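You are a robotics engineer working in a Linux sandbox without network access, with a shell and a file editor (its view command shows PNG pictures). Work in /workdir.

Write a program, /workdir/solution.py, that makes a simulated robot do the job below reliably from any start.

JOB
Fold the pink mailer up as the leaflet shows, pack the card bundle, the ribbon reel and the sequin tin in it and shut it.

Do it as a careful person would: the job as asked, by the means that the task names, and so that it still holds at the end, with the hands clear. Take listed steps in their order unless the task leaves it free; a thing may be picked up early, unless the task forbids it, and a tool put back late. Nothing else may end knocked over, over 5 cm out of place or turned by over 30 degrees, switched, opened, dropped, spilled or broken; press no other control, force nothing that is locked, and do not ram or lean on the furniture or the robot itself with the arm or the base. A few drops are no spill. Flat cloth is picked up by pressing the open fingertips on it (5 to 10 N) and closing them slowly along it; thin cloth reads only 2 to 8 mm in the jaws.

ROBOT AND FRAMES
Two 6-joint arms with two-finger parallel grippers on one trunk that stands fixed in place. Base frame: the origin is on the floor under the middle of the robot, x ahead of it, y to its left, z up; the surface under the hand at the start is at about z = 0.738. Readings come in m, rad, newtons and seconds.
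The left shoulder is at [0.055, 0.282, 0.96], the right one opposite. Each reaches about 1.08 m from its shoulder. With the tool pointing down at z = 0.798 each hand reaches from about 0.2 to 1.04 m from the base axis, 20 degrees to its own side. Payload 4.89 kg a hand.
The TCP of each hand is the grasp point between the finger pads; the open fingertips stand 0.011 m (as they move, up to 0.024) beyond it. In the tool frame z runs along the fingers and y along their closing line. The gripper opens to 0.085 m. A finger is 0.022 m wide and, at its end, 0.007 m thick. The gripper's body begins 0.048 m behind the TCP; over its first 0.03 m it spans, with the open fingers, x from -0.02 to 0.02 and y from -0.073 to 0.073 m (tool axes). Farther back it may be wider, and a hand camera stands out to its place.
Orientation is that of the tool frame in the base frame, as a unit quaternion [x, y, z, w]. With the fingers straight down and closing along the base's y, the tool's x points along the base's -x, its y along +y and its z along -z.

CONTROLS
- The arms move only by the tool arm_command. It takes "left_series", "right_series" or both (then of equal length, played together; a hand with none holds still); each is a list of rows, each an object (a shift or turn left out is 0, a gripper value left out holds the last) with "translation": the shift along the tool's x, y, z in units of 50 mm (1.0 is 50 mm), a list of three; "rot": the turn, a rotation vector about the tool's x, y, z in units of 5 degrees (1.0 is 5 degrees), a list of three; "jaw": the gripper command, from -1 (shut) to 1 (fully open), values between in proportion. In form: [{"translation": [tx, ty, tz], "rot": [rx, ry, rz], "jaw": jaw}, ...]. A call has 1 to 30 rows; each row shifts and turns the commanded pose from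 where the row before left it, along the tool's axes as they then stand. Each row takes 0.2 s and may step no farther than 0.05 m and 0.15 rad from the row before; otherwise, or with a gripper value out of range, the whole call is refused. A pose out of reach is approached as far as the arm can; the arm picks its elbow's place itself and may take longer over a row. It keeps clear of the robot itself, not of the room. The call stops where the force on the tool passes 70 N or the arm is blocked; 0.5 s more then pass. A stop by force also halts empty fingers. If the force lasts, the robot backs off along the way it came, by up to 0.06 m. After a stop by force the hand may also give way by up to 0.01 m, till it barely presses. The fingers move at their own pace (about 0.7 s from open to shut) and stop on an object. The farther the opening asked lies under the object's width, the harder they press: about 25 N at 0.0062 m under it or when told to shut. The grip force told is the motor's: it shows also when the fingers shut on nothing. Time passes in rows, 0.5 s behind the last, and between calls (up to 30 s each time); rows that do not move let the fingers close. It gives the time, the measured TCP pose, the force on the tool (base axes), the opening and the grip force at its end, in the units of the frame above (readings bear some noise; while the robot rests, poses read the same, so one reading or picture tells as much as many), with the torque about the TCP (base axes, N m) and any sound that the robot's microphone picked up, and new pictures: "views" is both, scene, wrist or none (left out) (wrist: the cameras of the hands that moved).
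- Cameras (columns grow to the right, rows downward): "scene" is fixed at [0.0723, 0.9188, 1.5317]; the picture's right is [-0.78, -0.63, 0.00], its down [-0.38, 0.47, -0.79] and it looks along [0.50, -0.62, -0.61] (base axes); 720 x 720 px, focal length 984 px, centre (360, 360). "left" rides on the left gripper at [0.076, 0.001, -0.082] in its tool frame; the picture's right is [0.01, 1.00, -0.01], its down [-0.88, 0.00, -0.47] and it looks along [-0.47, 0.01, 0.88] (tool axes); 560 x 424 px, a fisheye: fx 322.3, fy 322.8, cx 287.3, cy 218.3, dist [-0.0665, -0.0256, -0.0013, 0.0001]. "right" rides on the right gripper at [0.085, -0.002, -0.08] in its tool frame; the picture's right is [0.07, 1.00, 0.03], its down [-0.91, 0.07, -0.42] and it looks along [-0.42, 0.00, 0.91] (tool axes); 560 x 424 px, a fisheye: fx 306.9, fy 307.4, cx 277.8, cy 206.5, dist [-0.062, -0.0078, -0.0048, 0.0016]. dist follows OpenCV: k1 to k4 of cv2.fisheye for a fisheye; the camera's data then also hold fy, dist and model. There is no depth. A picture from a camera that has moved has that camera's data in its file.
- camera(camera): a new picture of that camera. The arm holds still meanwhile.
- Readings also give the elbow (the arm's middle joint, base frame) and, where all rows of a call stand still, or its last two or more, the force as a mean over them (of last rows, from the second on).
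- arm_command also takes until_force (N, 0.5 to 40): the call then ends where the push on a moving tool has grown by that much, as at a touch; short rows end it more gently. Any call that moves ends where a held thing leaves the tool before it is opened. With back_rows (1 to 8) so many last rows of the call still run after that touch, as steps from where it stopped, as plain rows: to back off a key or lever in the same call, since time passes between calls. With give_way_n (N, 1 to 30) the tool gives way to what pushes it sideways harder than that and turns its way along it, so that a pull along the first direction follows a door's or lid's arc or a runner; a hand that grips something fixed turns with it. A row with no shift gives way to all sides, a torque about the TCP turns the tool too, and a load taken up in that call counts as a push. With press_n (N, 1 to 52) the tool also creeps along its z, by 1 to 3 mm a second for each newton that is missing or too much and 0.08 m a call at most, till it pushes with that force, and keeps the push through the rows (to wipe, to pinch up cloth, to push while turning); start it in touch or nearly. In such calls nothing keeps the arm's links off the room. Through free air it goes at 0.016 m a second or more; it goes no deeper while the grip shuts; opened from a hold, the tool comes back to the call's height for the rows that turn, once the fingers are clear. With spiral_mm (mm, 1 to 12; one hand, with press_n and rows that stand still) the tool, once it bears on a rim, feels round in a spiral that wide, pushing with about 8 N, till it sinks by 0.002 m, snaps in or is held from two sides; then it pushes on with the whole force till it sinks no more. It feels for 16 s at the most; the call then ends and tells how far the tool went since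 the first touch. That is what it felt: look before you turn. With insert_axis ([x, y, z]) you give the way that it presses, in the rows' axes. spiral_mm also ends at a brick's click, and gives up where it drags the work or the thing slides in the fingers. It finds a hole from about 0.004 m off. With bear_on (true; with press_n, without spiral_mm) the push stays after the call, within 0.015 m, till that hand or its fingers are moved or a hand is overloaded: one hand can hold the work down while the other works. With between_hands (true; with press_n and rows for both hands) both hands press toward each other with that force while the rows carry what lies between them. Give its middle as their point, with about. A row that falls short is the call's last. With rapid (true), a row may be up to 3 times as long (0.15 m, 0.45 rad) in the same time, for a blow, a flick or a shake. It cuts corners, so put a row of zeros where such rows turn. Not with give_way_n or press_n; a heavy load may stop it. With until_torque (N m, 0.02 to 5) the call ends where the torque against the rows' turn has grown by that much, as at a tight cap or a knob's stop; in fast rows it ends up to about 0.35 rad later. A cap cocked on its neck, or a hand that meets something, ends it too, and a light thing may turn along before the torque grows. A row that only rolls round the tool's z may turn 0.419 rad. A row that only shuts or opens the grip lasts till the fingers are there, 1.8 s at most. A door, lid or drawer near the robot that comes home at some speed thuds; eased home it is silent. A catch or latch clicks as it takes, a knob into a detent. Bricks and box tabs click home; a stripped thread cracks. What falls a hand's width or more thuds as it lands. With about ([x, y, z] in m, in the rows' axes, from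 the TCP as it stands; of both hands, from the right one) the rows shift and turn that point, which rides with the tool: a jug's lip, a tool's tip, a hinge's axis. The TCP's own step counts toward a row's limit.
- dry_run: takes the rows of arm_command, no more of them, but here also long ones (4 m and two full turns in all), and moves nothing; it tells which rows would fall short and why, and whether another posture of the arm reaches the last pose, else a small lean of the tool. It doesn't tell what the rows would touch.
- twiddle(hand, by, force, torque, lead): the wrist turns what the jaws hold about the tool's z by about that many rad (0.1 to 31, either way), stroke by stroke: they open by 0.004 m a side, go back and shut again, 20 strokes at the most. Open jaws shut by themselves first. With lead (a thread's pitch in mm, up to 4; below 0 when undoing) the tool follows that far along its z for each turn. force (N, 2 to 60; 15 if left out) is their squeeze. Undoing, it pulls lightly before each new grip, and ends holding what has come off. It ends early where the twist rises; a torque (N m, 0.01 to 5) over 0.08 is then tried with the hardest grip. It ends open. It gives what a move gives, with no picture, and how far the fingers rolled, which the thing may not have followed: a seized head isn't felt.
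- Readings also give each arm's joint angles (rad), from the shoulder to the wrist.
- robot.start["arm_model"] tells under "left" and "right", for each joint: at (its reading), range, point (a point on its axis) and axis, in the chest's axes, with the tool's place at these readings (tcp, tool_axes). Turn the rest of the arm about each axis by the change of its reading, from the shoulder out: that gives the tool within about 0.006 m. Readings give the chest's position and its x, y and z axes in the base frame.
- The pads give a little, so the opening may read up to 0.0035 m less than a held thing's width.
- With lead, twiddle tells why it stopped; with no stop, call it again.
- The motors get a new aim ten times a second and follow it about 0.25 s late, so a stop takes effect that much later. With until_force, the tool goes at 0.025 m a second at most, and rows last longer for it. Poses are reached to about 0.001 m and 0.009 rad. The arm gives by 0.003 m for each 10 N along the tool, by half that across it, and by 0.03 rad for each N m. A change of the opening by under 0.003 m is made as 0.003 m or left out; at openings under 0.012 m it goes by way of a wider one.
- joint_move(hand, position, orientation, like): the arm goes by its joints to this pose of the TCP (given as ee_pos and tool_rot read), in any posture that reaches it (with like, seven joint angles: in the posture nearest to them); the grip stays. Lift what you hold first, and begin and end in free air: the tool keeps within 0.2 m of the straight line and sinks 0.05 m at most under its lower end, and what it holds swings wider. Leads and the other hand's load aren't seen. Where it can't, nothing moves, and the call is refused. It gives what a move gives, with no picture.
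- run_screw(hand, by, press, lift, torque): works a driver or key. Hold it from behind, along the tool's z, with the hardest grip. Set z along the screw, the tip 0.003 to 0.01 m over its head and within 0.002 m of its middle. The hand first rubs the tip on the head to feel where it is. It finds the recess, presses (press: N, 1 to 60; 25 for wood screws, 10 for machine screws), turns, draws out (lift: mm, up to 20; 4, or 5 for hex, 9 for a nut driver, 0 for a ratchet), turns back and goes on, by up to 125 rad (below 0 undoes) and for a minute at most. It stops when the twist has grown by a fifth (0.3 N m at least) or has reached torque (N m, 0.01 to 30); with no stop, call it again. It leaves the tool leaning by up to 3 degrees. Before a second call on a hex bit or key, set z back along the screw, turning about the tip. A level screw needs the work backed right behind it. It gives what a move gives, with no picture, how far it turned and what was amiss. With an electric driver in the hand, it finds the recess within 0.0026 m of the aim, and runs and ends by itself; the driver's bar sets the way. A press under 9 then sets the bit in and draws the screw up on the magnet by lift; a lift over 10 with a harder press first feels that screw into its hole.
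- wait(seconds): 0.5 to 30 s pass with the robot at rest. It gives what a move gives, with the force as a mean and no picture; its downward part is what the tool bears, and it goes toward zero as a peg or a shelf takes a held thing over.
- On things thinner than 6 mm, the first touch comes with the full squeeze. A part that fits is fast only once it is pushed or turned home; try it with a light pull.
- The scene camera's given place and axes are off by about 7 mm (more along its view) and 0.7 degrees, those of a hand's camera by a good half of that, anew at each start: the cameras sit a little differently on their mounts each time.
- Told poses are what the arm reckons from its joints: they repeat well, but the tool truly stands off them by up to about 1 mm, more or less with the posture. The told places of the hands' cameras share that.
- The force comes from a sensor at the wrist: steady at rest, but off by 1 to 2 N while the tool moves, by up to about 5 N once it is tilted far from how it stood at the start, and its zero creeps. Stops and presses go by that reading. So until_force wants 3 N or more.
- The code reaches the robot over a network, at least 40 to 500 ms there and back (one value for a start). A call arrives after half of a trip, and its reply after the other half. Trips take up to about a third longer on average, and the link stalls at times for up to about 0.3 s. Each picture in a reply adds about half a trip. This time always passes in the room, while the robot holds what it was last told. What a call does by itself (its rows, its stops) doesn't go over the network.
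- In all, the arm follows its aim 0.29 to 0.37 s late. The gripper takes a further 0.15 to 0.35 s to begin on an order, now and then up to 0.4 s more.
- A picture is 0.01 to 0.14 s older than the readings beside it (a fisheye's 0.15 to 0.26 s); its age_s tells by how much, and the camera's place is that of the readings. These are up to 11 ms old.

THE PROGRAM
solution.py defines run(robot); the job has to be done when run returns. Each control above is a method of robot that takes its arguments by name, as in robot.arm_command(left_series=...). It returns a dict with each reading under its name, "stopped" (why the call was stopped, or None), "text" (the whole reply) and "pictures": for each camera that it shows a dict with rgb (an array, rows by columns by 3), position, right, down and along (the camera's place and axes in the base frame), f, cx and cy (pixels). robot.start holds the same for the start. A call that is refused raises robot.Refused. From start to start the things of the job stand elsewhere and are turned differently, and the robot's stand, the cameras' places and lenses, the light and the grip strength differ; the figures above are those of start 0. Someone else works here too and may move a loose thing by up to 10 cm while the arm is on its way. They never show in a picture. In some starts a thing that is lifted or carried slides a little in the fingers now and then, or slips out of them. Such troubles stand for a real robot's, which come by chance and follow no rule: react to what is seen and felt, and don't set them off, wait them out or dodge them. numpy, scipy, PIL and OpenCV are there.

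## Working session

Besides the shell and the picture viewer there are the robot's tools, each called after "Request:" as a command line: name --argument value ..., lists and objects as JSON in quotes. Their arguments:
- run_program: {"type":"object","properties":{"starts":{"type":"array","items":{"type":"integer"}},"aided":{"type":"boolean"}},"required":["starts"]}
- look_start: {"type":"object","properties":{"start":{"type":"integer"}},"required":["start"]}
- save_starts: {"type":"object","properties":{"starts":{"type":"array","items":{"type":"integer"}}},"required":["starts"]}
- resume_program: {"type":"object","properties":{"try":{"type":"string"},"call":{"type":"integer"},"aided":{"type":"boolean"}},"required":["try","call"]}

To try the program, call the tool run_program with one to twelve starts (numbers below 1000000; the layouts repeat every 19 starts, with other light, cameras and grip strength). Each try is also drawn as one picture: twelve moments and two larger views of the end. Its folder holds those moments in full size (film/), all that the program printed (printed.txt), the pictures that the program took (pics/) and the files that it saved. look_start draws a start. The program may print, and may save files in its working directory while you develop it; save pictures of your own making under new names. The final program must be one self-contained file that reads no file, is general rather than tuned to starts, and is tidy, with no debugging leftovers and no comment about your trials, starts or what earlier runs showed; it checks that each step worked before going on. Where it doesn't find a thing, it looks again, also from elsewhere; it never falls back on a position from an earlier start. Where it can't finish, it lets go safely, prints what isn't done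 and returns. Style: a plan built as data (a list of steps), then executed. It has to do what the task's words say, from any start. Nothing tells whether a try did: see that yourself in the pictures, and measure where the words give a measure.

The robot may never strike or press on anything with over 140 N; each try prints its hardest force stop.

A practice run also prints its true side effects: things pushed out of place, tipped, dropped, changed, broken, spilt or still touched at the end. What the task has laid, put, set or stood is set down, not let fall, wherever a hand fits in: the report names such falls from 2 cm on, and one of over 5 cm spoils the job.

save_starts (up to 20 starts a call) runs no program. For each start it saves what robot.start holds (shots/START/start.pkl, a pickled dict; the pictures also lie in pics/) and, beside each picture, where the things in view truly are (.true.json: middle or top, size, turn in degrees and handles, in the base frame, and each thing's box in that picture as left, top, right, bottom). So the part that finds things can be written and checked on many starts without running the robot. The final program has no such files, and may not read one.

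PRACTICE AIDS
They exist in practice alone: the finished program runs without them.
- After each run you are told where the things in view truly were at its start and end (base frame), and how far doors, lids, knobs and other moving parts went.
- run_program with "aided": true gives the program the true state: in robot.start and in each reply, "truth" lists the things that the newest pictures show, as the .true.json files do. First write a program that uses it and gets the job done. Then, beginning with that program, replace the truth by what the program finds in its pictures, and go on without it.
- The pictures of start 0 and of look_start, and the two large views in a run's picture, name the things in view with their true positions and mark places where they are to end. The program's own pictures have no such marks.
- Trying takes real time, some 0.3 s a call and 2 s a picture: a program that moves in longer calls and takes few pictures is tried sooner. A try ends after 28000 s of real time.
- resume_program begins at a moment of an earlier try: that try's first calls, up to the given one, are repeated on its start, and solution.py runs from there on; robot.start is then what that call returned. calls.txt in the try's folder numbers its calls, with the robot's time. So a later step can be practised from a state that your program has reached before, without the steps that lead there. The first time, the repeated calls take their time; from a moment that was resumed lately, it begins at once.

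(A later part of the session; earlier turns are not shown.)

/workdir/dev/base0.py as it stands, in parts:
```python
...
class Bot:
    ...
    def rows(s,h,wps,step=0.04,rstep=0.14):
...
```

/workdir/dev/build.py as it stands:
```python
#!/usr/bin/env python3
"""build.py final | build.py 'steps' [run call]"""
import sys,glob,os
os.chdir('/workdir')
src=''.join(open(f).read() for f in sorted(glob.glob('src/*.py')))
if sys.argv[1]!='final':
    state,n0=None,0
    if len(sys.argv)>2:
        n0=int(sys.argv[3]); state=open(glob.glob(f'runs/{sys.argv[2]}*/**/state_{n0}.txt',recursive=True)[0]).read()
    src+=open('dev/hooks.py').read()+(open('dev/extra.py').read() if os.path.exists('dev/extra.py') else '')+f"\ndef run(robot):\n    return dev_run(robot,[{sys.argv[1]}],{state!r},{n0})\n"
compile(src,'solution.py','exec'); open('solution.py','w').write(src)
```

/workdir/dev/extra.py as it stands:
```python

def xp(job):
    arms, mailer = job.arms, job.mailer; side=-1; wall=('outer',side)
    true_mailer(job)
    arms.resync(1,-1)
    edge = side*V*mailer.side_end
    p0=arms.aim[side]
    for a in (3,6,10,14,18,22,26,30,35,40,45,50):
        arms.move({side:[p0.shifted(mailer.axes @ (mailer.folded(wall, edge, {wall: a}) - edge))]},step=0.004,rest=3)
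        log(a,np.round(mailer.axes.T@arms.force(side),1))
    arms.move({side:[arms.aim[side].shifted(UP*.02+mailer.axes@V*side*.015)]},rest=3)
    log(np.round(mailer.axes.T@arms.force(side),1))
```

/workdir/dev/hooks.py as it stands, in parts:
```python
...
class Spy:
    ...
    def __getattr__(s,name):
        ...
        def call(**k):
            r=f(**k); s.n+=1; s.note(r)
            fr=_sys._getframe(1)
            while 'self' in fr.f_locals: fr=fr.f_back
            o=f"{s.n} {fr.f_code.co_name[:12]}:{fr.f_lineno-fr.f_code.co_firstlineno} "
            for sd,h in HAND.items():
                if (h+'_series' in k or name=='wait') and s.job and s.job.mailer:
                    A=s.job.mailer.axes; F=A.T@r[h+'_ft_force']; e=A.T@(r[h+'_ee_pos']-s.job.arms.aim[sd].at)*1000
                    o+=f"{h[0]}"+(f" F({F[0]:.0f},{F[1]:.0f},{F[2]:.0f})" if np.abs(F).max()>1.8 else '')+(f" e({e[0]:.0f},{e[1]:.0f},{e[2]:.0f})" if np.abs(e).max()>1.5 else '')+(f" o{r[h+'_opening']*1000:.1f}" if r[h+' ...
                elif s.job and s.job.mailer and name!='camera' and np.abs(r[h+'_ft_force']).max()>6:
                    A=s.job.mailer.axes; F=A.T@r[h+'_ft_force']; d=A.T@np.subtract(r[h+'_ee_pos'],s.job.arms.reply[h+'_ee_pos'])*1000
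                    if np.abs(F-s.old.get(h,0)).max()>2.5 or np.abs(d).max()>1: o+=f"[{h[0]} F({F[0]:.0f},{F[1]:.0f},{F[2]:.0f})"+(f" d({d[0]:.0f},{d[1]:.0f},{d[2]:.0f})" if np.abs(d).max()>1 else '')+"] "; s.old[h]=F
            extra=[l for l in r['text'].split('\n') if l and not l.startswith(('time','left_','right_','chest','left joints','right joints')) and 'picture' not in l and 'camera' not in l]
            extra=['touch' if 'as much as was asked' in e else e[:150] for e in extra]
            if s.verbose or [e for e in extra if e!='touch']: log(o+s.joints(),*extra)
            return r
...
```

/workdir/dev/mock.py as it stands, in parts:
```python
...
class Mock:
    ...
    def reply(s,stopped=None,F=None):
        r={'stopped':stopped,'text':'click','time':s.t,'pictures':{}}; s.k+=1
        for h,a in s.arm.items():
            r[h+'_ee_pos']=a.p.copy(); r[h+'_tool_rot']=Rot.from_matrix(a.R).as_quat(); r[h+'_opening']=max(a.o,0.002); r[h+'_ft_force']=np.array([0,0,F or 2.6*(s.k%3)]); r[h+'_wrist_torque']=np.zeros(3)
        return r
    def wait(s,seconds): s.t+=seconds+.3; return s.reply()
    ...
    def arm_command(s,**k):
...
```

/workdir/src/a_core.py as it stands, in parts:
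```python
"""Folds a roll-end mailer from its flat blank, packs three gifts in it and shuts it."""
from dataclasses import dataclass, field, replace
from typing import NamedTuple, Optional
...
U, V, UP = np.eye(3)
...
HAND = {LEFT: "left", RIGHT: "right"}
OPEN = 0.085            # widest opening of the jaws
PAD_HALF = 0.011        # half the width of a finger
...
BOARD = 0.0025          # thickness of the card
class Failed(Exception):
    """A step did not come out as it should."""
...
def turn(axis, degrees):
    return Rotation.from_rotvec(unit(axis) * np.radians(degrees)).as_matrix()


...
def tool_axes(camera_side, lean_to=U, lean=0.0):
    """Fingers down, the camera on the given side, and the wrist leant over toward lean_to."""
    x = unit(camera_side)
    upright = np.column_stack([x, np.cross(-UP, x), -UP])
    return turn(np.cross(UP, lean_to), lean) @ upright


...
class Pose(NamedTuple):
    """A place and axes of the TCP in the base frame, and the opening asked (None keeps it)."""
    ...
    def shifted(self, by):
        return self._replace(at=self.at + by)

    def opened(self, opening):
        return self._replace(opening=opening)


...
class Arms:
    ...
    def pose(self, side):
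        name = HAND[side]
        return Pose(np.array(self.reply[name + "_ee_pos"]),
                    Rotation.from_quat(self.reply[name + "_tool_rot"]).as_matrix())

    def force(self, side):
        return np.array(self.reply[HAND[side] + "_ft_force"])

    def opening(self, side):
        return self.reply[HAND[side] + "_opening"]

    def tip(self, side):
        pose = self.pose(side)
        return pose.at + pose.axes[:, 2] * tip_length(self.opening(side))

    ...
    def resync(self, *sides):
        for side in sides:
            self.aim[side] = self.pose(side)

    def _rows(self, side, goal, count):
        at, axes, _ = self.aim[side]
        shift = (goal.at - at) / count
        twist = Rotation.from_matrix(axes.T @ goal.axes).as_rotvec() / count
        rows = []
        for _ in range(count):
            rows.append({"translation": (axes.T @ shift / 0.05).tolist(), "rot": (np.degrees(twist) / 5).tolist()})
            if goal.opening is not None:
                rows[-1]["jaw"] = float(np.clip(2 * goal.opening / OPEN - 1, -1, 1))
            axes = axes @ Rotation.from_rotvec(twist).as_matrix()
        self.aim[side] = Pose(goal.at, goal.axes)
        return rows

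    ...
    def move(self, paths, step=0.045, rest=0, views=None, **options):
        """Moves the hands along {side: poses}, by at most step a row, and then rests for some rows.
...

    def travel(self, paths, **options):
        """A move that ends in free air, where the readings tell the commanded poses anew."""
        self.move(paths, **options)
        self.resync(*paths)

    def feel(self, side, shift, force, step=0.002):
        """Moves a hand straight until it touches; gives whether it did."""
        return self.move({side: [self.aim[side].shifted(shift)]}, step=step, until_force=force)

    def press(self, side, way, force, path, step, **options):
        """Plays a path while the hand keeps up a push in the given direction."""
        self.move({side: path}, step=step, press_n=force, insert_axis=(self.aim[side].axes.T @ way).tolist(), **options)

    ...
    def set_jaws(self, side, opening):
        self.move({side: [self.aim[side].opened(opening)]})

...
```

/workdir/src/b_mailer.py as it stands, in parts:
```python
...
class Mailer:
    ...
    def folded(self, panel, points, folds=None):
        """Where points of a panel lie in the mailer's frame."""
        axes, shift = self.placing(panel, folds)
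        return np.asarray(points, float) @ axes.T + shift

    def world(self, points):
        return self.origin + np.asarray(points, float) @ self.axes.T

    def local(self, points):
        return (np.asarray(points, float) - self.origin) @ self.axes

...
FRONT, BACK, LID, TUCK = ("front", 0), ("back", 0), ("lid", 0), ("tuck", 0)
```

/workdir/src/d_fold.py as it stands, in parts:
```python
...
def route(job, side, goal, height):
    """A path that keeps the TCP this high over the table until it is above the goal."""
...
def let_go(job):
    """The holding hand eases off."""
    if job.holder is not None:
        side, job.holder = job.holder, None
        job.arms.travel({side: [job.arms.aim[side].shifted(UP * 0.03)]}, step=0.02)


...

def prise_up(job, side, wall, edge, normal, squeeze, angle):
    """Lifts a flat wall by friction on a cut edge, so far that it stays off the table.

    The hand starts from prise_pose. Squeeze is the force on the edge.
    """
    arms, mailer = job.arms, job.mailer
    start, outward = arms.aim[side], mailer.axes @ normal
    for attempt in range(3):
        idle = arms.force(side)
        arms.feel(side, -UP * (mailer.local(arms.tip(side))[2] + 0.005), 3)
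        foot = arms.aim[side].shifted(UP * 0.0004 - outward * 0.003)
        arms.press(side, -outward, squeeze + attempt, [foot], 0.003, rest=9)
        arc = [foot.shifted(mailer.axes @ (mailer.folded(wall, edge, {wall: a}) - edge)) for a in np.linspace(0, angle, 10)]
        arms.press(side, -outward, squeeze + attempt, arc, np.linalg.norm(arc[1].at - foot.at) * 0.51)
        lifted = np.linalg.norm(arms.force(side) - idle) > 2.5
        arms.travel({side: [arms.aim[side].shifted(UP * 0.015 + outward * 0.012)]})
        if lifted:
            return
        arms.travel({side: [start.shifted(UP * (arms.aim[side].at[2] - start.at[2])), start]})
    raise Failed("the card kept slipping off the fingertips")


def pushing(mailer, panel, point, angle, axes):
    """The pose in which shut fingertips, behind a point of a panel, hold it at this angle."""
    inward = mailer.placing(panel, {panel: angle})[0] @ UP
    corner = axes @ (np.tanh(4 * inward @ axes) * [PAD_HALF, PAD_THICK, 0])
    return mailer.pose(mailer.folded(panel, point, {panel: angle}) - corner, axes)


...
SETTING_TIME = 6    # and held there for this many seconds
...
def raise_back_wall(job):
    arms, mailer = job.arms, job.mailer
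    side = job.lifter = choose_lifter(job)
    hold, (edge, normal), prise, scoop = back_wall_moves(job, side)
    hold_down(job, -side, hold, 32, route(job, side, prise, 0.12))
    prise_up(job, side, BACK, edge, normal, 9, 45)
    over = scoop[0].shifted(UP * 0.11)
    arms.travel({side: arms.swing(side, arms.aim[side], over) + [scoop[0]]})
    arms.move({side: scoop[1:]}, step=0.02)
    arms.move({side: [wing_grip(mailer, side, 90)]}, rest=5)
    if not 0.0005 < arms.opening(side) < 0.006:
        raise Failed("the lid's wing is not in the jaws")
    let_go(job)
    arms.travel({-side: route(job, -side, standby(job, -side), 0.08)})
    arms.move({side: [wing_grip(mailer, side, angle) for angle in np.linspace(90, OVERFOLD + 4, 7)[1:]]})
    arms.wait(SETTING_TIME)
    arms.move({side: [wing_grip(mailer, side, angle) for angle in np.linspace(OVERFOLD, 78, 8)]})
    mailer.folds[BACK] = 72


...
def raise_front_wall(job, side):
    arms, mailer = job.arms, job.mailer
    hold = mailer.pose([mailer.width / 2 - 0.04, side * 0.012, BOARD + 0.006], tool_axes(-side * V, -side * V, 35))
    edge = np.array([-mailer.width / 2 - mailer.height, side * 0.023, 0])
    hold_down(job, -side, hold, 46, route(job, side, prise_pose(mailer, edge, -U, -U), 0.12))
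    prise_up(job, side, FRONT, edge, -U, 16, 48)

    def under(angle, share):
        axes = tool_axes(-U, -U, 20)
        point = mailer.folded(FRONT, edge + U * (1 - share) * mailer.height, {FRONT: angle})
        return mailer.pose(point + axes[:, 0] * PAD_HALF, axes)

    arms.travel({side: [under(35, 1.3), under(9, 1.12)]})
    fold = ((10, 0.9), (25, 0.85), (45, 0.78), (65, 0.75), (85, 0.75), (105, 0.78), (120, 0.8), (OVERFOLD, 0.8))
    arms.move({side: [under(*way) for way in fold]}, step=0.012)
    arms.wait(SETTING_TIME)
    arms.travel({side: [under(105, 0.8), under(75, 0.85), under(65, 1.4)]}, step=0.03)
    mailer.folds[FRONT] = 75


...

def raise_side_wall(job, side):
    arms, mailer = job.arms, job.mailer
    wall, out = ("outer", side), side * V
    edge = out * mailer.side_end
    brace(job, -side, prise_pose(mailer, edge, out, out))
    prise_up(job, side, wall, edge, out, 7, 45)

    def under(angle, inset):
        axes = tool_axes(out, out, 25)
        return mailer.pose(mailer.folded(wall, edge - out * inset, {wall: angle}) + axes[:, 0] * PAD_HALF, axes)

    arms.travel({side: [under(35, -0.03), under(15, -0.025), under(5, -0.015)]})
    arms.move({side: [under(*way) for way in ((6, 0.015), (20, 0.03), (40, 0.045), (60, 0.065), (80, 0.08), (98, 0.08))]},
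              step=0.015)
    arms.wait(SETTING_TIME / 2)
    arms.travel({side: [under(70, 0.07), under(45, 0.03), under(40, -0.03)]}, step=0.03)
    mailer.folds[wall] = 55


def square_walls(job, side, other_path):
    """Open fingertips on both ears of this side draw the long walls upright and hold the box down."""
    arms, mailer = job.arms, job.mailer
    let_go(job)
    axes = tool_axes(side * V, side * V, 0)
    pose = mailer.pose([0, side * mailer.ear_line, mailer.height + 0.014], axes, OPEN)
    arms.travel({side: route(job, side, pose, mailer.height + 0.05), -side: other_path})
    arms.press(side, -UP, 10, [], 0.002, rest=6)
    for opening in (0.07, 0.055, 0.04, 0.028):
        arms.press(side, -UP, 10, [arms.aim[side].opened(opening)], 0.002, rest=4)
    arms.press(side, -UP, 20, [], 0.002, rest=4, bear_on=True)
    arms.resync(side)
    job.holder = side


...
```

Request:
resume_program --try "020_start0" --call 64 --aided true

```text
start 0: the program ran to its end; ended at 207 s after 13 calls; force stops 0; side effects: hm mailer is still touched; picture: runs/021_start0/film.png
truly, at the start (base frame, m): pink mailer middle [0.604, 0.19, 0.739], turned -88.0 degrees; card bundle middle [0.778, -0.031, 0.751], turned 53.0 degrees; pink mailer inside top [0.609, 0.19, 0.741], turned -88.0 degrees; ribbon reel middle [0.815, -0.127, 0.751], turned 34.0 degrees; sequin tin middle [0.805, -0.198, 0.752], turned -122.0 degrees; pink mailer left front ear middle [0.506, 0.313, 0.739], turned to -0.0 degrees (shut 90.0, open 0.0); pink mailer left outer wall middle [0.599, 0.323, 0.739], turned to 0.0 degrees (shut 90.0, open 0.0); pink mailer front wall middle [0.509, 0.186, 0.739], turned to 0.0 degrees (shut 90.0, open 0.0); pink mailer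 left wall top middle [0.598, 0.358, 0.739], turned to 0.0 degrees (shut 90.0, open 0.0); pink mailer left inner wall middle [0.597, 0.392, 0.739], turned to 0.0 degrees (shut 90.0, open 0.0); pink mailer left back ear middle [0.694, 0.32, 0.739], turned to 0.0 degrees (shut 90.0, open 0.0); pink mailer back wall middle [0.7, 0.193, 0.739], turned to -0.0 degrees (shut 90.0, open 0.0); pink mailer right front ear middle [0.514, 0.06, 0.739], turned to -0.0 degrees (shut 90.0, open 0.0); pink mailer right outer wall middle [0.609, 0.056, 0.739], turned to 0.0 degrees (shut 90.0, open 0.0); mug middle [0.685, -0.416, 0.789], turned -142.0 degrees; pink mailer left lid wing middle [0.789, 0.31, 0.739], turned to 0.0 degrees (shut 90.0, open 0.0)
truly, at the end (base frame, m): pink mailer middle [0.605, 0.189, 0.739], turned -86.0 degrees; card bundle middle [0.778, -0.031, 0.751], turned 53.0 degrees; pink mailer inside top [0.61, 0.189, 0.741], turned -86.0 degrees; ribbon reel middle [0.815, -0.127, 0.751], turned 34.0 degrees; sequin tin middle [0.805, -0.198, 0.752], turned -122.0 degrees; pink mailer front wall middle [0.528, 0.184, 0.767], turned to 65.0 degrees (shut 90.0, open 0.0); pink mailer back wall middle [0.683, 0.194, 0.767], turned to 64.2 degrees (shut 90.0, open 0.0); pink mailer left front ear middle [0.548, 0.285, 0.778], turned to 87.7 degrees (shut 90.0, open 0.0); pink mailer left back ear middle [0.65, 0.291, 0.778], turned to 87.9 degrees (shut 90.0, open 0.0); pink mailer left outer wall middle [0.597, 0.322, 0.739], turned to 0.1 degrees (shut 90.0, open 0.0); pink mailer left wall top middle [0.594, 0.356, 0.739], turned to 0.0 degrees (shut 90.0, open 0.0); pink mailer right front ear middle [0.561, 0.089, 0.778], turned to 93.3 degrees (shut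 90.0, open 0.0); pink mailer right inner wall middle [0.619, -0.013, 0.739], turned to -0.2 degrees (shut 90.0, open 0.0); pink mailer right back ear middle [0.663, 0.092, 0.778], turned to 86.2 degrees (shut 90.0, open 0.0); pink mailer right lid wing middle [0.717, 0.085, 0.858], turned to 29.9 degrees (shut 90.0, open 0.0); pink mailer right wall top middle [0.616, 0.021, 0.739], turned to -0.4 degrees (shut 90.0, open 0.0)
truly, parts that move: pink mailer left front ear turns from 90 (shut) to 0 (open) degrees: -0 at the start, -0 to 87.8 on the way, 87.7 at the end; pink mailer left outer wall turns from 90 (shut) to 0 (open) degrees: 0 at the start, 0 to 0.1 on the way, 0.1 at the end; pink mailer front wall turns from 90 (shut) to 0 (open) degrees: 0 at the start, 0 to 70.6 on the way, 65 at the end; pink mailer left wall top turns from 90 (shut) to 0 (open) degrees: 0 at the start, 0 to 0 on the way, 0 at the end; pink mailer left inner wall turns from 90 (shut) to 0 (open) degrees: 0 at the start, 0 to 0 on the way, -0 at the end; pink mailer left back ear turns from 90 (shut) to 0 (open) degrees: 0 at the start, 0 to 87.9 on the way, 87.9 at the end; pink mailer back wall turns from 90 (shut) to 0 (open) degrees: -0 at the start, -0 to 66.8 on the way, 64.2 at the end; pink mailer right front ear turns from 90 (shut) to 0 (open) degrees: -0 at the start, -0 to 162.5 on the way, 93.3 at the end
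```

```bash
cd /workdir && dev/l
```

```text
/workdir/runs/021_start0
== xp () t=181 real=0 call=64 F=65 B=64 lid=3 Lfe=88 Lbe=88 Rfe=93 Rbe=86 Rw=30 |box(0,0,1) y0 t0
65 xp:7 [l F(-2,2,29)] r F(-2,-6,-1); Ro=2
3 [-2.2 -5.8 -0.7]
66 xp:7 r F(-1,-6,-0); Rt=3 Ri=3
6 [-0.6 -6.4 -0.3]
67 xp:7 r F(-1,-6,-0); Ro=4 Rt=6 Ri=6
10 [-0.6 -5.7 -0.1]
68 xp:7 r F(-1,-4,0); Ro=7 Rt=8 Ri=7
14 [-0.8 -4.1  0. ]
69 xp:7 r e(0,2,-0); Ro=0 Rt=-0 Ri=-0
18 [-0.9  0.2 -0.5]
70 xp:7 r e(-0,2,1); 
22 [-1.   0.3 -0.6]
71 xp:7 r e(0,2,0); 
26 [-0.5  0.2 -0.9]
72 xp:7 r e(0,2,1); 
30 [-0.6 -0.4 -0.9]
73 xp:7 r e(0,2,0); 
35 [-0.9 -0.1 -0.8]
74 xp:7 r e(0,2,0); 
40 [-0.9 -0.  -0.5]
75 xp:7 r; 
45 [-0.2  0.2 -0.6]
76 xp:7 r e(0,2,0); 
50 [-0.9 -0.1 -0.5]
77 xp:9 r; 
[-0.7  0.4 -0.3]
== end t=207 real=35 call=77 F=65 B=64 lid=3 Lfe=88 Lbe=88 Rfe=93 Rbe=86 Rw=30 |box(0,0,1) y0 t0
```

```bash
cd /workdir && rm dev/extra.py
python3 - <<'E'
p='src/d_fold.py'; s=open(p).read()
a=s.index('def prise_up'); b=s.index('def pushing')
s=s[:a]+'''def prise_up(job, side, normal, squeeze, arc):
    """Lifts a flat wall by friction on a cut edge, so far that it stays off the table.

    The hand starts from prise_pose, pushes on the edge with the force squeeze and follows the arc of that edge.
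    """
    arms, mailer = job.arms, job.mailer
    start, outward = arms.aim[side], mailer.axes @ normal
    for attempt in range(4):
        arms.feel(side, -UP * (mailer.local(arms.tip(side))[2] + 0.005), 3)
        foot = arms.aim[side].shifted(UP * 0.0003)
        arms.press(side, -outward, squeeze + attempt, [foot], 0.003, rest=9)
        arms.move({side: [foot.shifted(mailer.axes @ (point - arc[0])) for point in arc[1:]]})
        loaded = arms.force(side)
        arms.travel({side: [arms.aim[side].shifted(UP * 0.015 + outward * 0.012)]})
        if (loaded - arms.force(side)) @ outward > 1.8:
            return
        arms.travel({side: [start.shifted(UP * (arms.aim[side].at[2] - start.at[2])), start]})
    raise Failed("the card kept slipping off the fingertips")


'''+s[b:]
s=s.replace("    prise_up(job, side, BACK, edge, normal, 9, 45)\n",'''    arc = [mailer.folded(LID, edge, {BACK: angle, LID: min(angle, 16)}) for angle in np.linspace(0, 6.6, 14) ** 2]
    prise_up(job, side, normal, 11, arc)
''')
s=s.replace("prise_up(job, side, FRONT, edge, -U, 16, 48)","prise_up(job, side, -U, 14, [mailer.folded(FRONT, edge, {FRONT: angle}) for angle in np.linspace(0, 50, 16)])")
s=s.replace('''        job.arms.travel({side: [job.arms.aim[side].shifted(UP * 0.03)]}, step=0.02)
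''','''        if 0.0005 < job.arms.opening(side) < 0.012:
            job.arms.set_jaws(side, 0.04)
        job.arms.travel({side: [job.arms.aim[side].shifted(UP * 0.04)]}, step=0.02)
''')
a=s.index('def raise_side_wall'); b=s.index('def square_walls')
s=s[:a]+'''def pinch_front_wall(job, side, other_goal, angle=75):
    """This hand takes the front wall in its jaws, while the other one goes to its goal."""
    arms, mailer = job.arms, job.mailer
    let_go(job)
    point = [-mailer.width / 2 - mailer.height + 0.032, side * 0.04, BOARD / 2]
    grip = mailer.pose(mailer.folded(FRONT, point, {FRONT: angle}), turn(V, angle - 90) @ tool_axes(side * V, side * V, 10))
    ready = grip.opened(0.055)
    arms.travel({side: route(job, side, ready.shifted(-grip.axes[:, 2] * 0.05), mailer.height + 0.05) + [ready],
                 -side: route(job, -side, other_goal, mailer.height + 0.05)})
    arms.move({side: [grip]}, rest=4)
    if not 0.0005 < arms.opening(side) < 0.006:
        raise Failed("the front wall is not in the jaws")
    job.holder = side


def raise_side_wall(job, side):
    arms, mailer = job.arms, job.mailer
    wall, out = ("outer", side), side * V
    axes = tool_axes(out, out, 35)

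    def under(angle, inset):
        point = mailer.folded(wall, out * (mailer.side_end - inset), {wall: angle})
        return mailer.pose(point + axes[:, 0] * PAD_HALF, axes)

    if job.holder == side:
        let_go(job)
        arms.travel({side: route(job, side, under(45, -0.1), mailer.height + 0.05)})
    pinch_front_wall(job, -side, under(6.5, -0.02))
    level = arms.aim[-side]
    pivot, tilt = mailer.world(-out * mailer.roll_line), turn(mailer.axes @ U, side * 5.5)
    arms.move({-side: [Pose(pivot + tilt @ (level.at - pivot), tilt @ level.axes)]}, step=0.006)
    arms.move({side: [under(9, 0.012)]}, step=0.015)
    arms.move({side: [under(*way) for way in ((20, 0.025), (40, 0.04), (60, 0.06), (80, 0.08), (100, 0.08))],
               -side: [arms.aim[-side], level]}, step=0.015)
    arms.wait(SETTING_TIME / 2)
    arms.travel({side: [under(70, 0.07), under(45, 0.03), under(40, -0.03)]}, step=0.03)
    mailer.folds[wall] = 55


'''+s[b:]
s=s.replace("route(job, side, ready.shifted(-grip.axes[:, 2] * 0.05), mailer.height + 0.05)","route(job, side, ready.shifted(-grip.axes[:, 2] * 0.05), 2 * mailer.height + 0.04)")
open(p,'w').write(s)
E
dev/build.py '(raise_side_wall,-1),(snap,),(true_mailer,),(raise_side_wall,1),(true_mailer,),(roll_side_wall,1),(snap,),(true_mailer,),(roll_side_wall,-1)' 020 61
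```

```text
(no output)
```

Request:
resume_program --try "020_start0" --call 61 --aided true

```text
start 0: the program ran to its end; ended at 175 s after 1 calls; force stops 0; side effects: none; picture: runs/022_start0/film.png
truly, at the start (base frame, m): pink mailer middle [0.604, 0.19, 0.739], turned -88.0 degrees; card bundle middle [0.778, -0.031, 0.751], turned 53.0 degrees; pink mailer inside top [0.609, 0.19, 0.741], turned -88.0 degrees; ribbon reel middle [0.815, -0.127, 0.751], turned 34.0 degrees; sequin tin middle [0.805, -0.198, 0.752], turned -122.0 degrees; pink mailer left front ear middle [0.506, 0.313, 0.739], turned to -0.0 degrees (shut 90.0, open 0.0); pink mailer left outer wall middle [0.599, 0.323, 0.739], turned to 0.0 degrees (shut 90.0, open 0.0); pink mailer front wall middle [0.509, 0.186, 0.739], turned to 0.0 degrees (shut 90.0, open 0.0); pink mailer left wall top middle [0.598, 0.358, 0.739], turned to 0.0 degrees (shut 90.0, open 0.0); pink mailer left inner wall middle [0.597, 0.392, 0.739], turned to 0.0 degrees (shut 90.0, open 0.0); pink mailer left back ear middle [0.694, 0.32, 0.739], turned to 0.0 degrees (shut 90.0, open 0.0); pink mailer back wall middle [0.7, 0.193, 0.739], turned to -0.0 degrees (shut 90.0, open 0.0); pink mailer right front ear middle [0.514, 0.06, 0.739], turned to -0.0 degrees (shut 90.0, open 0.0); pink mailer right outer wall middle [0.609, 0.056, 0.739], turned to 0.0 degrees (shut 90.0, open 0.0); mug middle [0.685, -0.416, 0.789], turned -142.0 degrees; pink mailer left lid wing middle [0.789, 0.31, 0.739], turned to 0.0 degrees (shut 90.0, open 0.0)
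truly, at the end (base frame, m): pink mailer middle [0.605, 0.188, 0.739], turned -86.0 degrees; card bundle middle [0.778, -0.031, 0.751], turned 53.0 degrees; pink mailer inside top [0.61, 0.189, 0.741], turned -86.0 degrees; pink mailer front wall middle [0.528, 0.183, 0.767], turned to 65.0 degrees (shut 90.0, open 0.0); pink mailer left front ear middle [0.548, 0.284, 0.778], turned to 87.7 degrees (shut 90.0, open 0.0); pink mailer right inner wall middle [0.618, -0.014, 0.739], turned to -0.0 degrees (shut 90.0, open 0.0); pink mailer left back ear middle [0.65, 0.291, 0.778], turned to 87.9 degrees (shut 90.0, open 0.0); pink mailer back wall middle [0.683, 0.193, 0.767], turned to 64.2 degrees (shut 90.0, open 0.0); pink mailer right wall top middle [0.616, 0.021, 0.739], turned to -0.0 degrees (shut 90.0, open 0.0); pink mailer left outer wall middle [0.596, 0.321, 0.739], turned to 0.1 degrees (shut 90.0, open 0.0); pink mailer right outer wall middle [0.614, 0.055, 0.739], turned to 0.0 degrees (shut 90.0, open 0.0); pink mailer right front ear middle [0.561, 0.088, 0.778], turned to 93.3 degrees (shut 90.0, open 0.0); pink mailer right back ear middle [0.663, 0.092, 0.778], turned to 86.2 degrees (shut 90.0, open 0.0); pink mailer left wall top middle [0.594, 0.356, 0.739], turned to 0.0 degrees (shut 90.0, open 0.0); pink mailer lid middle [0.72, 0.196, 0.853], turned to 3.3 degrees (shut 90.0, open 0.0); pink mailer left lid wing middle [0.712, 0.309, 0.853], turned to 0.9 degrees (shut 90.0, open 0.0)
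truly, parts that move: pink mailer left front ear turns from 90 (shut) to 0 (open) degrees: -0 at the start, -0 to 87.8 on the way, 87.7 at the end; pink mailer left outer wall turns from 90 (shut) to 0 (open) degrees: 0 at the start, 0 to 0.1 on the way, 0.1 at the end; pink mailer front wall turns from 90 (shut) to 0 (open) degrees: 0 at the start, 0 to 70.6 on the way, 65 at the end; pink mailer left wall top turns from 90 (shut) to 0 (open) degrees: 0 at the start, 0 to 0 on the way, 0 at the end; pink mailer left inner wall turns from 90 (shut) to 0 (open) degrees: 0 at the start, 0 to 0 on the way, -0 at the end; pink mailer left back ear turns from 90 (shut) to 0 (open) degrees: 0 at the start, 0 to 87.9 on the way, 87.9 at the end; pink mailer back wall turns from 90 (shut) to 0 (open) degrees: -0 at the start, -0 to 66.8 on the way, 64.2 at the end; pink mailer right front ear turns from 90 (shut) to 0 (open) degrees: -0 at the start, -0 to 162.5 on the way, 93.3 at the end
```

```bash
cd /workdir && dev/l
```

```text
/workdir/runs/022_start0
== raise_side_wall (-1,) t=174 real=0 call=61 F=65 B=64 lid=3 Lfe=88 Lbe=88 Rfe=93 Rbe=86 Rw=30 |box(0,0,1) y0 t0
62 let_go:6 l e(-1,0,-16) o73.1;  stopped in row 3 (left hand): the held thing left the tool; the commanded pose is now the measured one
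FAILED Failed('stopped in row 3 (left hand): the held thing left the tool; the commanded pose is now the measured one')
== end t=175 real=1 call=62 F=65 B=64 lid=3 Lfe=88 Lbe=88 Rfe=93 Rbe=86 Rw=30 |box(-0,-1,1) y0 t0
```

```bash
cd /workdir && python3 - <<'E'
p='src/a_core.py'; s=open(p).read()
a=s.index('    def _rows('); b=s.index('    def travel(')
s=s[:a]+'''    def _steps(self, paths, step):
        """Cuts paths into one pose a row. The hands reach the poses of the same number together."""
        steps = {side: [self.aim[side]] for side in paths}
        for index in range(max(map(len, paths.values()))):
            legs = {side: (steps[side][-1], path[min(index, len(path) - 1)]) for side, path in paths.items()}
            twists = {side: Rotation.from_matrix(start.axes.T @ goal.axes).as_rotvec()
                      for side, (start, goal) in legs.items()}
            count = int(np.ceil(max(1, *(np.linalg.norm(twist) / 0.145 for twist in twists.values()),
                                    *(np.linalg.norm(goal.at - start.at) / step for start, goal in legs.values()))))
            for side, (start, goal) in legs.items():
                for share in np.arange(1, count + 1) / count:
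                    axes = start.axes @ Rotation.from_rotvec(share * twists[side]).as_matrix()
                    steps[side].append(Pose(start.at + share * (goal.at - start.at), axes, goal.opening))
        return {side: poses[1:] for side, poses in steps.items()}

    def _row(self, side, goal):
        at, axes, _ = self.aim[side]
        row = {"translation": (axes.T @ (goal.at - at) / 0.05).tolist(),
               "rot": (Rotation.from_matrix(axes.T @ goal.axes).as_rotvec(degrees=True) / 5).tolist()}
        if goal.opening is not None:
            row["jaw"] = float(np.clip(2 * goal.opening / OPEN - 1, -1, 1))
        self.aim[side] = goal.opened(None)
        return row

    def _take(self, reply):
        self.reply = reply
        self.clicks += reply["text"].count("click")

    def move(self, paths, step=0.045, rest=0, views=None, carrying=False, **options):
        """Moves the hands along {side: poses}, by at most step a row, and then rests for some rows.

        Gives True if until_force ended the move.
        """
        steps = {side: poses + (poses or [self.aim[side]])[-1:] * rest
                 for side, poses in self._steps(paths, step).items()}
        total = max(map(len, steps.values()))
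        for first in range(0, total, 30):
            series = {HAND[side] + "_series": [self._row(side, pose) for pose in poses[first:first + 30]]
                      for side, poses in steps.items()}
            if views and first + 30 >= total:
                series["views"] = views
            self._take(self.robot.arm_command(**series, **options))
            stopped = self.reply["stopped"]
            if not stopped:
                continue
            self.resync(*HAND)
            if "until_force" in options and "as much as was asked" in stopped:
                return True
            if carrying or "left the tool" not in stopped:
                raise Failed(stopped)
            # Card that only lay against both fingers has come off them: go on.
            done = first + int(re.search(r"row (\\d+)", stopped + " row 1").group(1)) - 1
            remaining = {side: poses[min(done, total - 1):] for side, poses in steps.items()}
            return self.move(remaining, step * 1.01, 0, views, **options)
        return False

'''+s[b:]
s=s.replace("from dataclasses import","import re\nfrom dataclasses import")
open(p,'w').write(s)
p='dev/hooks.py'; s=open(p).read()
s=s.replace("['touch' if 'as much as was asked' in e else e[:150] for e in extra]","['touch' if 'as much as was asked' in e else 'LEFT-TOOL' if 'left the tool' in e else e[:130] for e in extra]")
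open(p,'w').write(s)
E
dev/build.py '(raise_side_wall,-1),(snap,),(true_mailer,),(raise_side_wall,1),(true_mailer,),(roll_side_wall,1),(snap,),(true_mailer,),(roll_side_wall,-1)' 020 61
```

```text
(no output)
```

Request:
resume_program --try "020_start0" --call 61 --aided true

```text
start 0: the program ran to its end; ended at 308 s after 57 calls; force stops 0; side effects: hm mailer left front ear is still touched; hm mailer left back ear is still touched; picture: runs/023_start0/film.png
truly, at the start (base frame, m): pink mailer middle [0.604, 0.19, 0.739], turned -88.0 degrees; card bundle middle [0.778, -0.031, 0.751], turned 53.0 degrees; pink mailer inside top [0.609, 0.19, 0.741], turned -88.0 degrees; ribbon reel middle [0.815, -0.127, 0.751], turned 34.0 degrees; sequin tin middle [0.805, -0.198, 0.752], turned -122.0 degrees; pink mailer left front ear middle [0.506, 0.313, 0.739], turned to -0.0 degrees (shut 90.0, open 0.0); pink mailer left outer wall middle [0.599, 0.323, 0.739], turned to 0.0 degrees (shut 90.0, open 0.0); pink mailer front wall middle [0.509, 0.186, 0.739], turned to 0.0 degrees (shut 90.0, open 0.0); pink mailer left wall top middle [0.598, 0.358, 0.739], turned to 0.0 degrees (shut 90.0, open 0.0); pink mailer left inner wall middle [0.597, 0.392, 0.739], turned to 0.0 degrees (shut 90.0, open 0.0); pink mailer left back ear middle [0.694, 0.32, 0.739], turned to 0.0 degrees (shut 90.0, open 0.0); pink mailer back wall middle [0.7, 0.193, 0.739], turned to -0.0 degrees (shut 90.0, open 0.0); pink mailer right front ear middle [0.514, 0.06, 0.739], turned to -0.0 degrees (shut 90.0, open 0.0); pink mailer right outer wall middle [0.609, 0.056, 0.739], turned to 0.0 degrees (shut 90.0, open 0.0); mug middle [0.685, -0.416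, 0.789], turned -142.0 degrees; pink mailer left lid wing middle [0.789, 0.31, 0.739], turned to 0.0 degrees (shut 90.0, open 0.0)
truly, at the end (base frame, m): pink mailer middle [0.607, 0.188, 0.739], turned -86.0 degrees; card bundle middle [0.778, -0.031, 0.751], turned 53.0 degrees; pink mailer inside top [0.612, 0.189, 0.741], turned -86.0 degrees; ribbon reel middle [0.815, -0.127, 0.751], turned 34.0 degrees; sequin tin middle [0.805, -0.198, 0.752], turned -122.0 degrees; pink mailer left outer wall middle [0.598, 0.312, 0.761], turned to 44.1 degrees (shut 90.0, open 0.0); pink mailer left back ear middle [0.64, 0.29, 0.773], turned to 88.5 degrees (shut 90.0, open 0.0); pink mailer left front ear middle [0.56, 0.283, 0.772], turned to 91.1 degrees (shut 90.0, open 0.0); pink mailer left wall top middle [0.596, 0.337, 0.785], turned to 0.1 degrees (shut 90.0, open 0.0); pink mailer right lid wing middle [0.692, 0.082, 0.864], turned to 20.3 degrees (shut 90.0, open 0.0); pink mailer left inner wall middle [0.593, 0.37, 0.783], turned to -51.8 degrees (shut 90.0, open 0.0); pink mailer right wall top middle [0.619, 0.039, 0.785], turned to 0.1 degrees (shut 90.0, open 0.0); pink mailer right front ear middle [0.575, 0.087, 0.772], turned to 89.9 degrees (shut 90.0, open 0.0); pink mailer right back ear middle [0.655, 0.091, 0.773], turned to 86.2 degrees (shut 90.0, open 0.0); pink mailer right outer wall middle [0.617, 0.064, 0.761], turned to 44.1 degrees (shut 90.0, open 0.0); pink mailer right inner wall middle [0.621, 0.006, 0.783], turned to -52.2 degrees (shut 90.0, open 0.0)
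truly, parts that move: pink mailer left front ear turns from 90 (shut) to 0 (open) degrees: -0 at the start, -0 to 156.4 on the way, 91.1 at the end; pink mailer left outer wall turns from 90 (shut) to 0 (open) degrees: 0 at the start, 0 to 105.1 on the way, 44.1 at the end; pink mailer front wall turns from 90 (shut) to 0 (open) degrees: 0 at the start, 0 to 92.1 on the way, 82.7 at the end; pink mailer left wall top turns from 90 (shut) to 0 (open) degrees: 0 at the start, 0 to 15.3 on the way, 0.1 at the end; pink mailer left inner wall turns from 90 (shut) to 0 (open) degrees: 0 at the start, -101.1 to 0.4 on the way, -51.8 at the end; pink mailer left back ear turns from 90 (shut) to 0 (open) degrees: 0 at the start, 0 to 126.4 on the way, 88.5 at the end; pink mailer back wall turns from 90 (shut) to 0 (open) degrees: -0 at the start, -0 to 92.1 on the way, 81.8 at the end; pink mailer right front ear turns from 90 (shut) to 0 (open) degrees: -0 at the start, -0 to 156.9 on the way, 89.9 at the end
```

```bash
cd /workdir && dev/l
```

```text
/workdir/runs/023_start0
== raise_side_wall (-1,) t=174 real=0 call=61 F=65 B=64 lid=3 Lfe=88 Lbe=88 Rfe=93 Rbe=86 Rw=30 |box(0,0,1) y0 t0
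62 let_go:6 l e(-1,0,-16) o73.1;  LEFT-TOOL
63 let_go:6 l o73.1; 
64 pinch_front_:7 l o55.1; r; 
65 pinch_front_:9 l o2.7; F=75
66 raise_side_w:15 l o2.7; F=73 Lo=4 |box(1,1,14) y0 t6
67 raise_side_w:16 r; 
68 raise_side_w:17 l F(-6,18,-0) e(-1,5,-0) o4.1; r F(5,-23,9) e(2,-7,5); B=62 Lo=0 Rfe=157 Rbe=130 Ro=105 Rt=15 Ri=-99 |box(2,17,1) y2 t0
69 raise_side_w:19 l F(-8,18,-1) e(-2,5,-0) o4.4; r F(5,-21,8) e(2,-7,5); F=71 B=60
70 raise_side_w:20 r; F=75 Rfe=93 Rbe=86 Ro=57 Rt=0 Ri=-50 |box(1,10,1) y0 t0
== snap () t=194 real=31 call=70 F=75 B=60 lid=4 Lfe=88 Lbe=88 Rfe=93 Rbe=86 Ro=57 Ri=-50 Rw=30 |box(1,10,1) y0 t0
71 snap:1  taken
== true_mailer () t=194 real=32 call=71 F=75 B=60 lid=4 Lfe=88 Lbe=88 Rfe=93 Rbe=86 Ro=57 Ri=-50 Rw=30 |box(1,10,1) y0 t0
== raise_side_wall (1,) t=194 real=32 call=71 F=75 B=60 lid=4 Lfe=88 Lbe=88 Rfe=93 Rbe=86 Ro=57 Ri=-50 Rw=30 |box(0,0,1) y0 t0
72 let_go:5 l o40.1; 
73 let_go:6 l o40.1; 
74 raise_side_w:11 l; 
75 pinch_front_:7 l F(2,-0,0); r o55.1; 
76 pinch_front_:9 r o2.7; 
77 raise_side_w:15 r o2.7; F=72 |box(1,-1,14) y0 t6
78 raise_side_w:16 l F(2,1,1); 
79 raise_side_w:17 l F(7,21,8) e(2,6,4); r F(-7,-18,1) e(-0,-6,-1) o3.7; Lfe=156 Lbe=125 Lo=104 Lt=15 Li=-101 |box(2,-19,1) y-1 t0
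80 raise_side_w:19 l F(8,19,8) e(2,5,4); r F(-8,-20,1) e(-1,-6,-1) o4.1; Lbe=126
81 raise_side_w:20 l; F=75 Lfe=93 Lo=57 Lt=0 Li=-51 |box(0,-11,2) y0 t0
== true_mailer () t=217 real=70 call=81 F=75 B=58 lid=4 Lfe=93 Lbe=126 Lo=57 Li=-51 Rfe=93 Rbe=86 Ro=56 Ri=-50 Rw=30 |box(0,-11,2) y0 t0
== roll_side_wall (1,) t=217 real=70 call=81 F=75 B=58 lid=4 Lfe=93 Lbe=126 Lo=57 Li=-51 Rfe=93 Rbe=86 Ro=56 Ri=-50 Rw=30 |box(0,0,1) y-0 t0
82 let_go:5 r o40.1; 
83 let_go:6 r o40.1; 
84 square_walls:6 l F(2,-0,1); r o85.3; Lo=53
85 square_walls:7 r F(-2,-1,7) e(1,0,-13) o86.4; F=77 B=64
86 square_walls:9 r F(-4,-2,10) e(0,1,-22) o73.4; F=92 B=81 Rw=22
87 square_walls:9 r F(-2,0,11) e(1,1,-19) o58.8; B=85 Rw=18
88 square_walls:9 r F(-1,-0,11) e(1,1,-19) o42.8; B=88 Rbe=87 Rw=14
89 square_walls:9 r F(-2,-0,10) e(1,1,-20) o30.3; 
90 square_walls:10 r F(-2,0,17) e(2,2,-23) o32.0; B=91 Rw=11
91 roll_side_wa:11 l; [r F(-3,-1,19) d(-0,0,-2)] Lbe=88
92 roll_side_wa:13 l o58.8; 
93 roll_side_wa:13 l o58.8; Rw=10
94 roll_side_wa:13 l o58.8; 
95 roll_side_wa:13 l o54.1; 
96 roll_side_wa:13 l o37.7; 
97 roll_side_wa:13 l o18.0; [r F(-3,-1,21)] 
98 roll_side_wa:15 l F(-1,-4,3) o3.1; Lfe=90 Lbe=90
99 roll_side_wa:16 l o29.9; Lo=40
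100 roll_side_wa:17 l o29.9; Lo=44
== snap () t=273 real=143 call=100 F=92 B=92 lid=4 Lfe=90 Lbe=90 Lo=44 Li=-52 Rfe=93 Rbe=89 Ro=55 Ri=-50 Rw=9 |box(0,0,0) y-0 t0
101 snap:1  taken
== true_mailer () t=273 real=144 call=101 F=92 B=92 lid=4 Lfe=90 Lbe=90 Lo=44 Li=-52 Rfe=93 Rbe=89 Ro=55 Ri=-50 Rw=9 |box(0,0,0) y-0 t0
== roll_side_wall (-1,) t=273 real=144 call=101 F=92 B=92 lid=4 Lfe=90 Lbe=90 Lo=44 Li=-52 Rfe=93 Rbe=89 Ro=55 Ri=-50 Rw=9 |box(0,0,1) y-0 t0
102 let_go:6 r e(-1,-2,-13) o27.2; F=78 B=75 Lbe=88 Rfe=91 Rbe=86 Rw=20 LEFT-TOOL
103 let_go:6 r o28.6; lid=-2
104 hold_down:5 l o50.0; r; Ro=53 Ri=-52
105 hold_down:6 l F(1,1,6) e(0,-1,-18) o51.7; F=86 B=84
106 hold_down:6 l F(-1,-0,13) e(1,0,-10) o55.1; F=92 B=91 lid=-6 Rbe=88
107 hold_down:6 l F(-0,-1,12) e(-1,0,-9) o57.1; 
108 hold_down:6 l F(-3,1,19) e(0,0,-3) o61.2; 
109 roll_side_wa:11 [l F(-1,-0,19) d(1,-0,-7)] r; F=83 B=81 Rbe=86
110 roll_side_wa:13 r o58.5; 
111 roll_side_wa:13 r o58.5; 
112 roll_side_wa:13 r o58.5; 
113 roll_side_wa:13 r o51.3; 
114 roll_side_wa:13 r o38.4; Rbe=84
115 roll_side_wa:13 r o18.4; Rbe=86
116 roll_side_wa:15 [l F(-8,-1,23)] r o3.1; Rbe=90 Ro=51
117 roll_side_wa:16 [l F(-2,-0,20)] r o29.9; Rfe=90 Rbe=86 Ro=39
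118 roll_side_wa:17 r o29.9; Ro=44
== end t=308 real=193 call=118 F=83 B=82 lid=-6 Lfe=91 Lbe=88 Lo=44 Li=-52 Rfe=90 Rbe=86 Ro=44 Ri=-52 Rw=20 |box(1,-0,1) y-0 t0
```

```bash
cd /workdir && python3 - <<'E'
p='src/d_fold.py'; s=open(p).read()
s=s.replace("[under(*way) for way in ((20, 0.025), (40, 0.04), (60, 0.06), (80, 0.08), (100, 0.08))]","[under(angle, 0.018) for angle in (20, 35, 50, 65, 80, 92, 102)]")
s=s.replace("[under(70, 0.07), under(45, 0.03), under(40, -0.03)]","[under(75, 0.018), under(48, 0.015), under(40, -0.03)]")
open(p,'w').write(s)
E
dev/build.py '(raise_side_wall,-1),(true_mailer,),(raise_side_wall,1),(true_mailer,),(roll_side_wall,1),(snap,),(true_mailer,),(roll_side_wall,-1)' 020 61
```

```text
(no output)
```

Request:
resume_program --try "020_start0" --call 61 --aided true

```text
start 0: the program ran to its end; ended at 310 s after 58 calls; force stops 0; side effects: hm mailer left inner is still touched; picture: runs/024_start0/film.png
truly, at the start (base frame, m): pink mailer middle [0.604, 0.19, 0.739], turned -88.0 degrees; card bundle middle [0.778, -0.031, 0.751], turned 53.0 degrees; pink mailer inside top [0.609, 0.19, 0.741], turned -88.0 degrees; ribbon reel middle [0.815, -0.127, 0.751], turned 34.0 degrees; sequin tin middle [0.805, -0.198, 0.752], turned -122.0 degrees; pink mailer left front ear middle [0.506, 0.313, 0.739], turned to -0.0 degrees (shut 90.0, open 0.0); pink mailer left outer wall middle [0.599, 0.323, 0.739], turned to 0.0 degrees (shut 90.0, open 0.0); pink mailer front wall middle [0.509, 0.186, 0.739], turned to 0.0 degrees (shut 90.0, open 0.0); pink mailer left wall top middle [0.598, 0.358, 0.739], turned to 0.0 degrees (shut 90.0, open 0.0); pink mailer left inner wall middle [0.597, 0.392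, 0.739], turned to 0.0 degrees (shut 90.0, open 0.0); pink mailer left back ear middle [0.694, 0.32, 0.739], turned to 0.0 degrees (shut 90.0, open 0.0); pink mailer back wall middle [0.7, 0.193, 0.739], turned to -0.0 degrees (shut 90.0, open 0.0); pink mailer right front ear middle [0.514, 0.06, 0.739], turned to -0.0 degrees (shut 90.0, open 0.0); pink mailer right outer wall middle [0.609, 0.056, 0.739], turned to 0.0 degrees (shut 90.0, open 0.0); mug middle [0.685, -0.416, 0.789], turned -142.0 degrees; pink mailer left lid wing middle [0.789, 0.31, 0.739], turned to 0.0 degrees (shut 90.0, open 0.0)
truly, at the end (base frame, m): pink mailer middle [0.607, 0.188, 0.739], turned -86.0 degrees; card bundle middle [0.778, -0.031, 0.751], turned 53.0 degrees; pink mailer inside top [0.611, 0.188, 0.741], turned -86.0 degrees; ribbon reel middle [0.815, -0.127, 0.751], turned 34.0 degrees; sequin tin middle [0.805, -0.198, 0.752], turned -122.0 degrees; pink mailer left inner wall middle [0.599, 0.303, 0.799], turned to 92.1 degrees (shut 90.0, open 0.0); pink mailer right inner wall middle [0.615, 0.073, 0.813], turned to 64.3 degrees (shut 90.0, open 0.0); pink mailer left wall top middle [0.596, 0.333, 0.789], turned to 27.8 degrees (shut 90.0, open 0.0); pink mailer left back ear middle [0.641, 0.284, 0.773], turned to 100.2 degrees (shut 90.0, open 0.0); pink mailer left front ear middle [0.559, 0.28, 0.773], turned to 97.9 degrees (shut 90.0, open 0.0); pink mailer left outer wall middle [0.598, 0.311, 0.762], turned to 47.6 degrees (shut 90.0, open 0.0); pink mailer right wall top middle [0.617, 0.048, 0.792], turned to 29.8 degrees (shut 90.0, open 0.0); pink mailer right lid wing middle [0.693, 0.082, 0.864], turned to 20.0 degrees (shut 90.0, open 0.0);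 pink mailer right front ear middle [0.574, 0.087, 0.773], turned to 89.3 degrees (shut 90.0, open 0.0); pink mailer right back ear middle [0.655, 0.091, 0.773], turned to 86.2 degrees (shut 90.0, open 0.0); pink mailer left lid wing middle [0.685, 0.308, 0.862], turned to -1.5 degrees (shut 90.0, open 0.0)
truly, parts that move: pink mailer left front ear turns from 90 (shut) to 0 (open) degrees: -0 at the start, -0 to 107.7 on the way, 97.9 at the end; pink mailer left outer wall turns from 90 (shut) to 0 (open) degrees: 0 at the start, 0 to 94.7 on the way, 47.6 at the end; pink mailer front wall turns from 90 (shut) to 0 (open) degrees: 0 at the start, 0 to 92.1 on the way, 81.5 at the end; pink mailer left wall top turns from 90 (shut) to 0 (open) degrees: 0 at the start, 0 to 52.6 on the way, 27.8 at the end; pink mailer left inner wall turns from 90 (shut) to 0 (open) degrees: 0 at the start, 0 to 129.6 on the way, 92.1 at the end; pink mailer left back ear turns from 90 (shut) to 0 (open) degrees: 0 at the start, 0 to 101.6 on the way, 100.2 at the end; pink mailer back wall turns from 90 (shut) to 0 (open) degrees: -0 at the start, -0 to 92.1 on the way, 80.7 at the end; pink mailer right front ear turns from 90 (shut) to 0 (open) degrees: -0 at the start, -0 to 108.2 on the way, 89.3 at the end
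```

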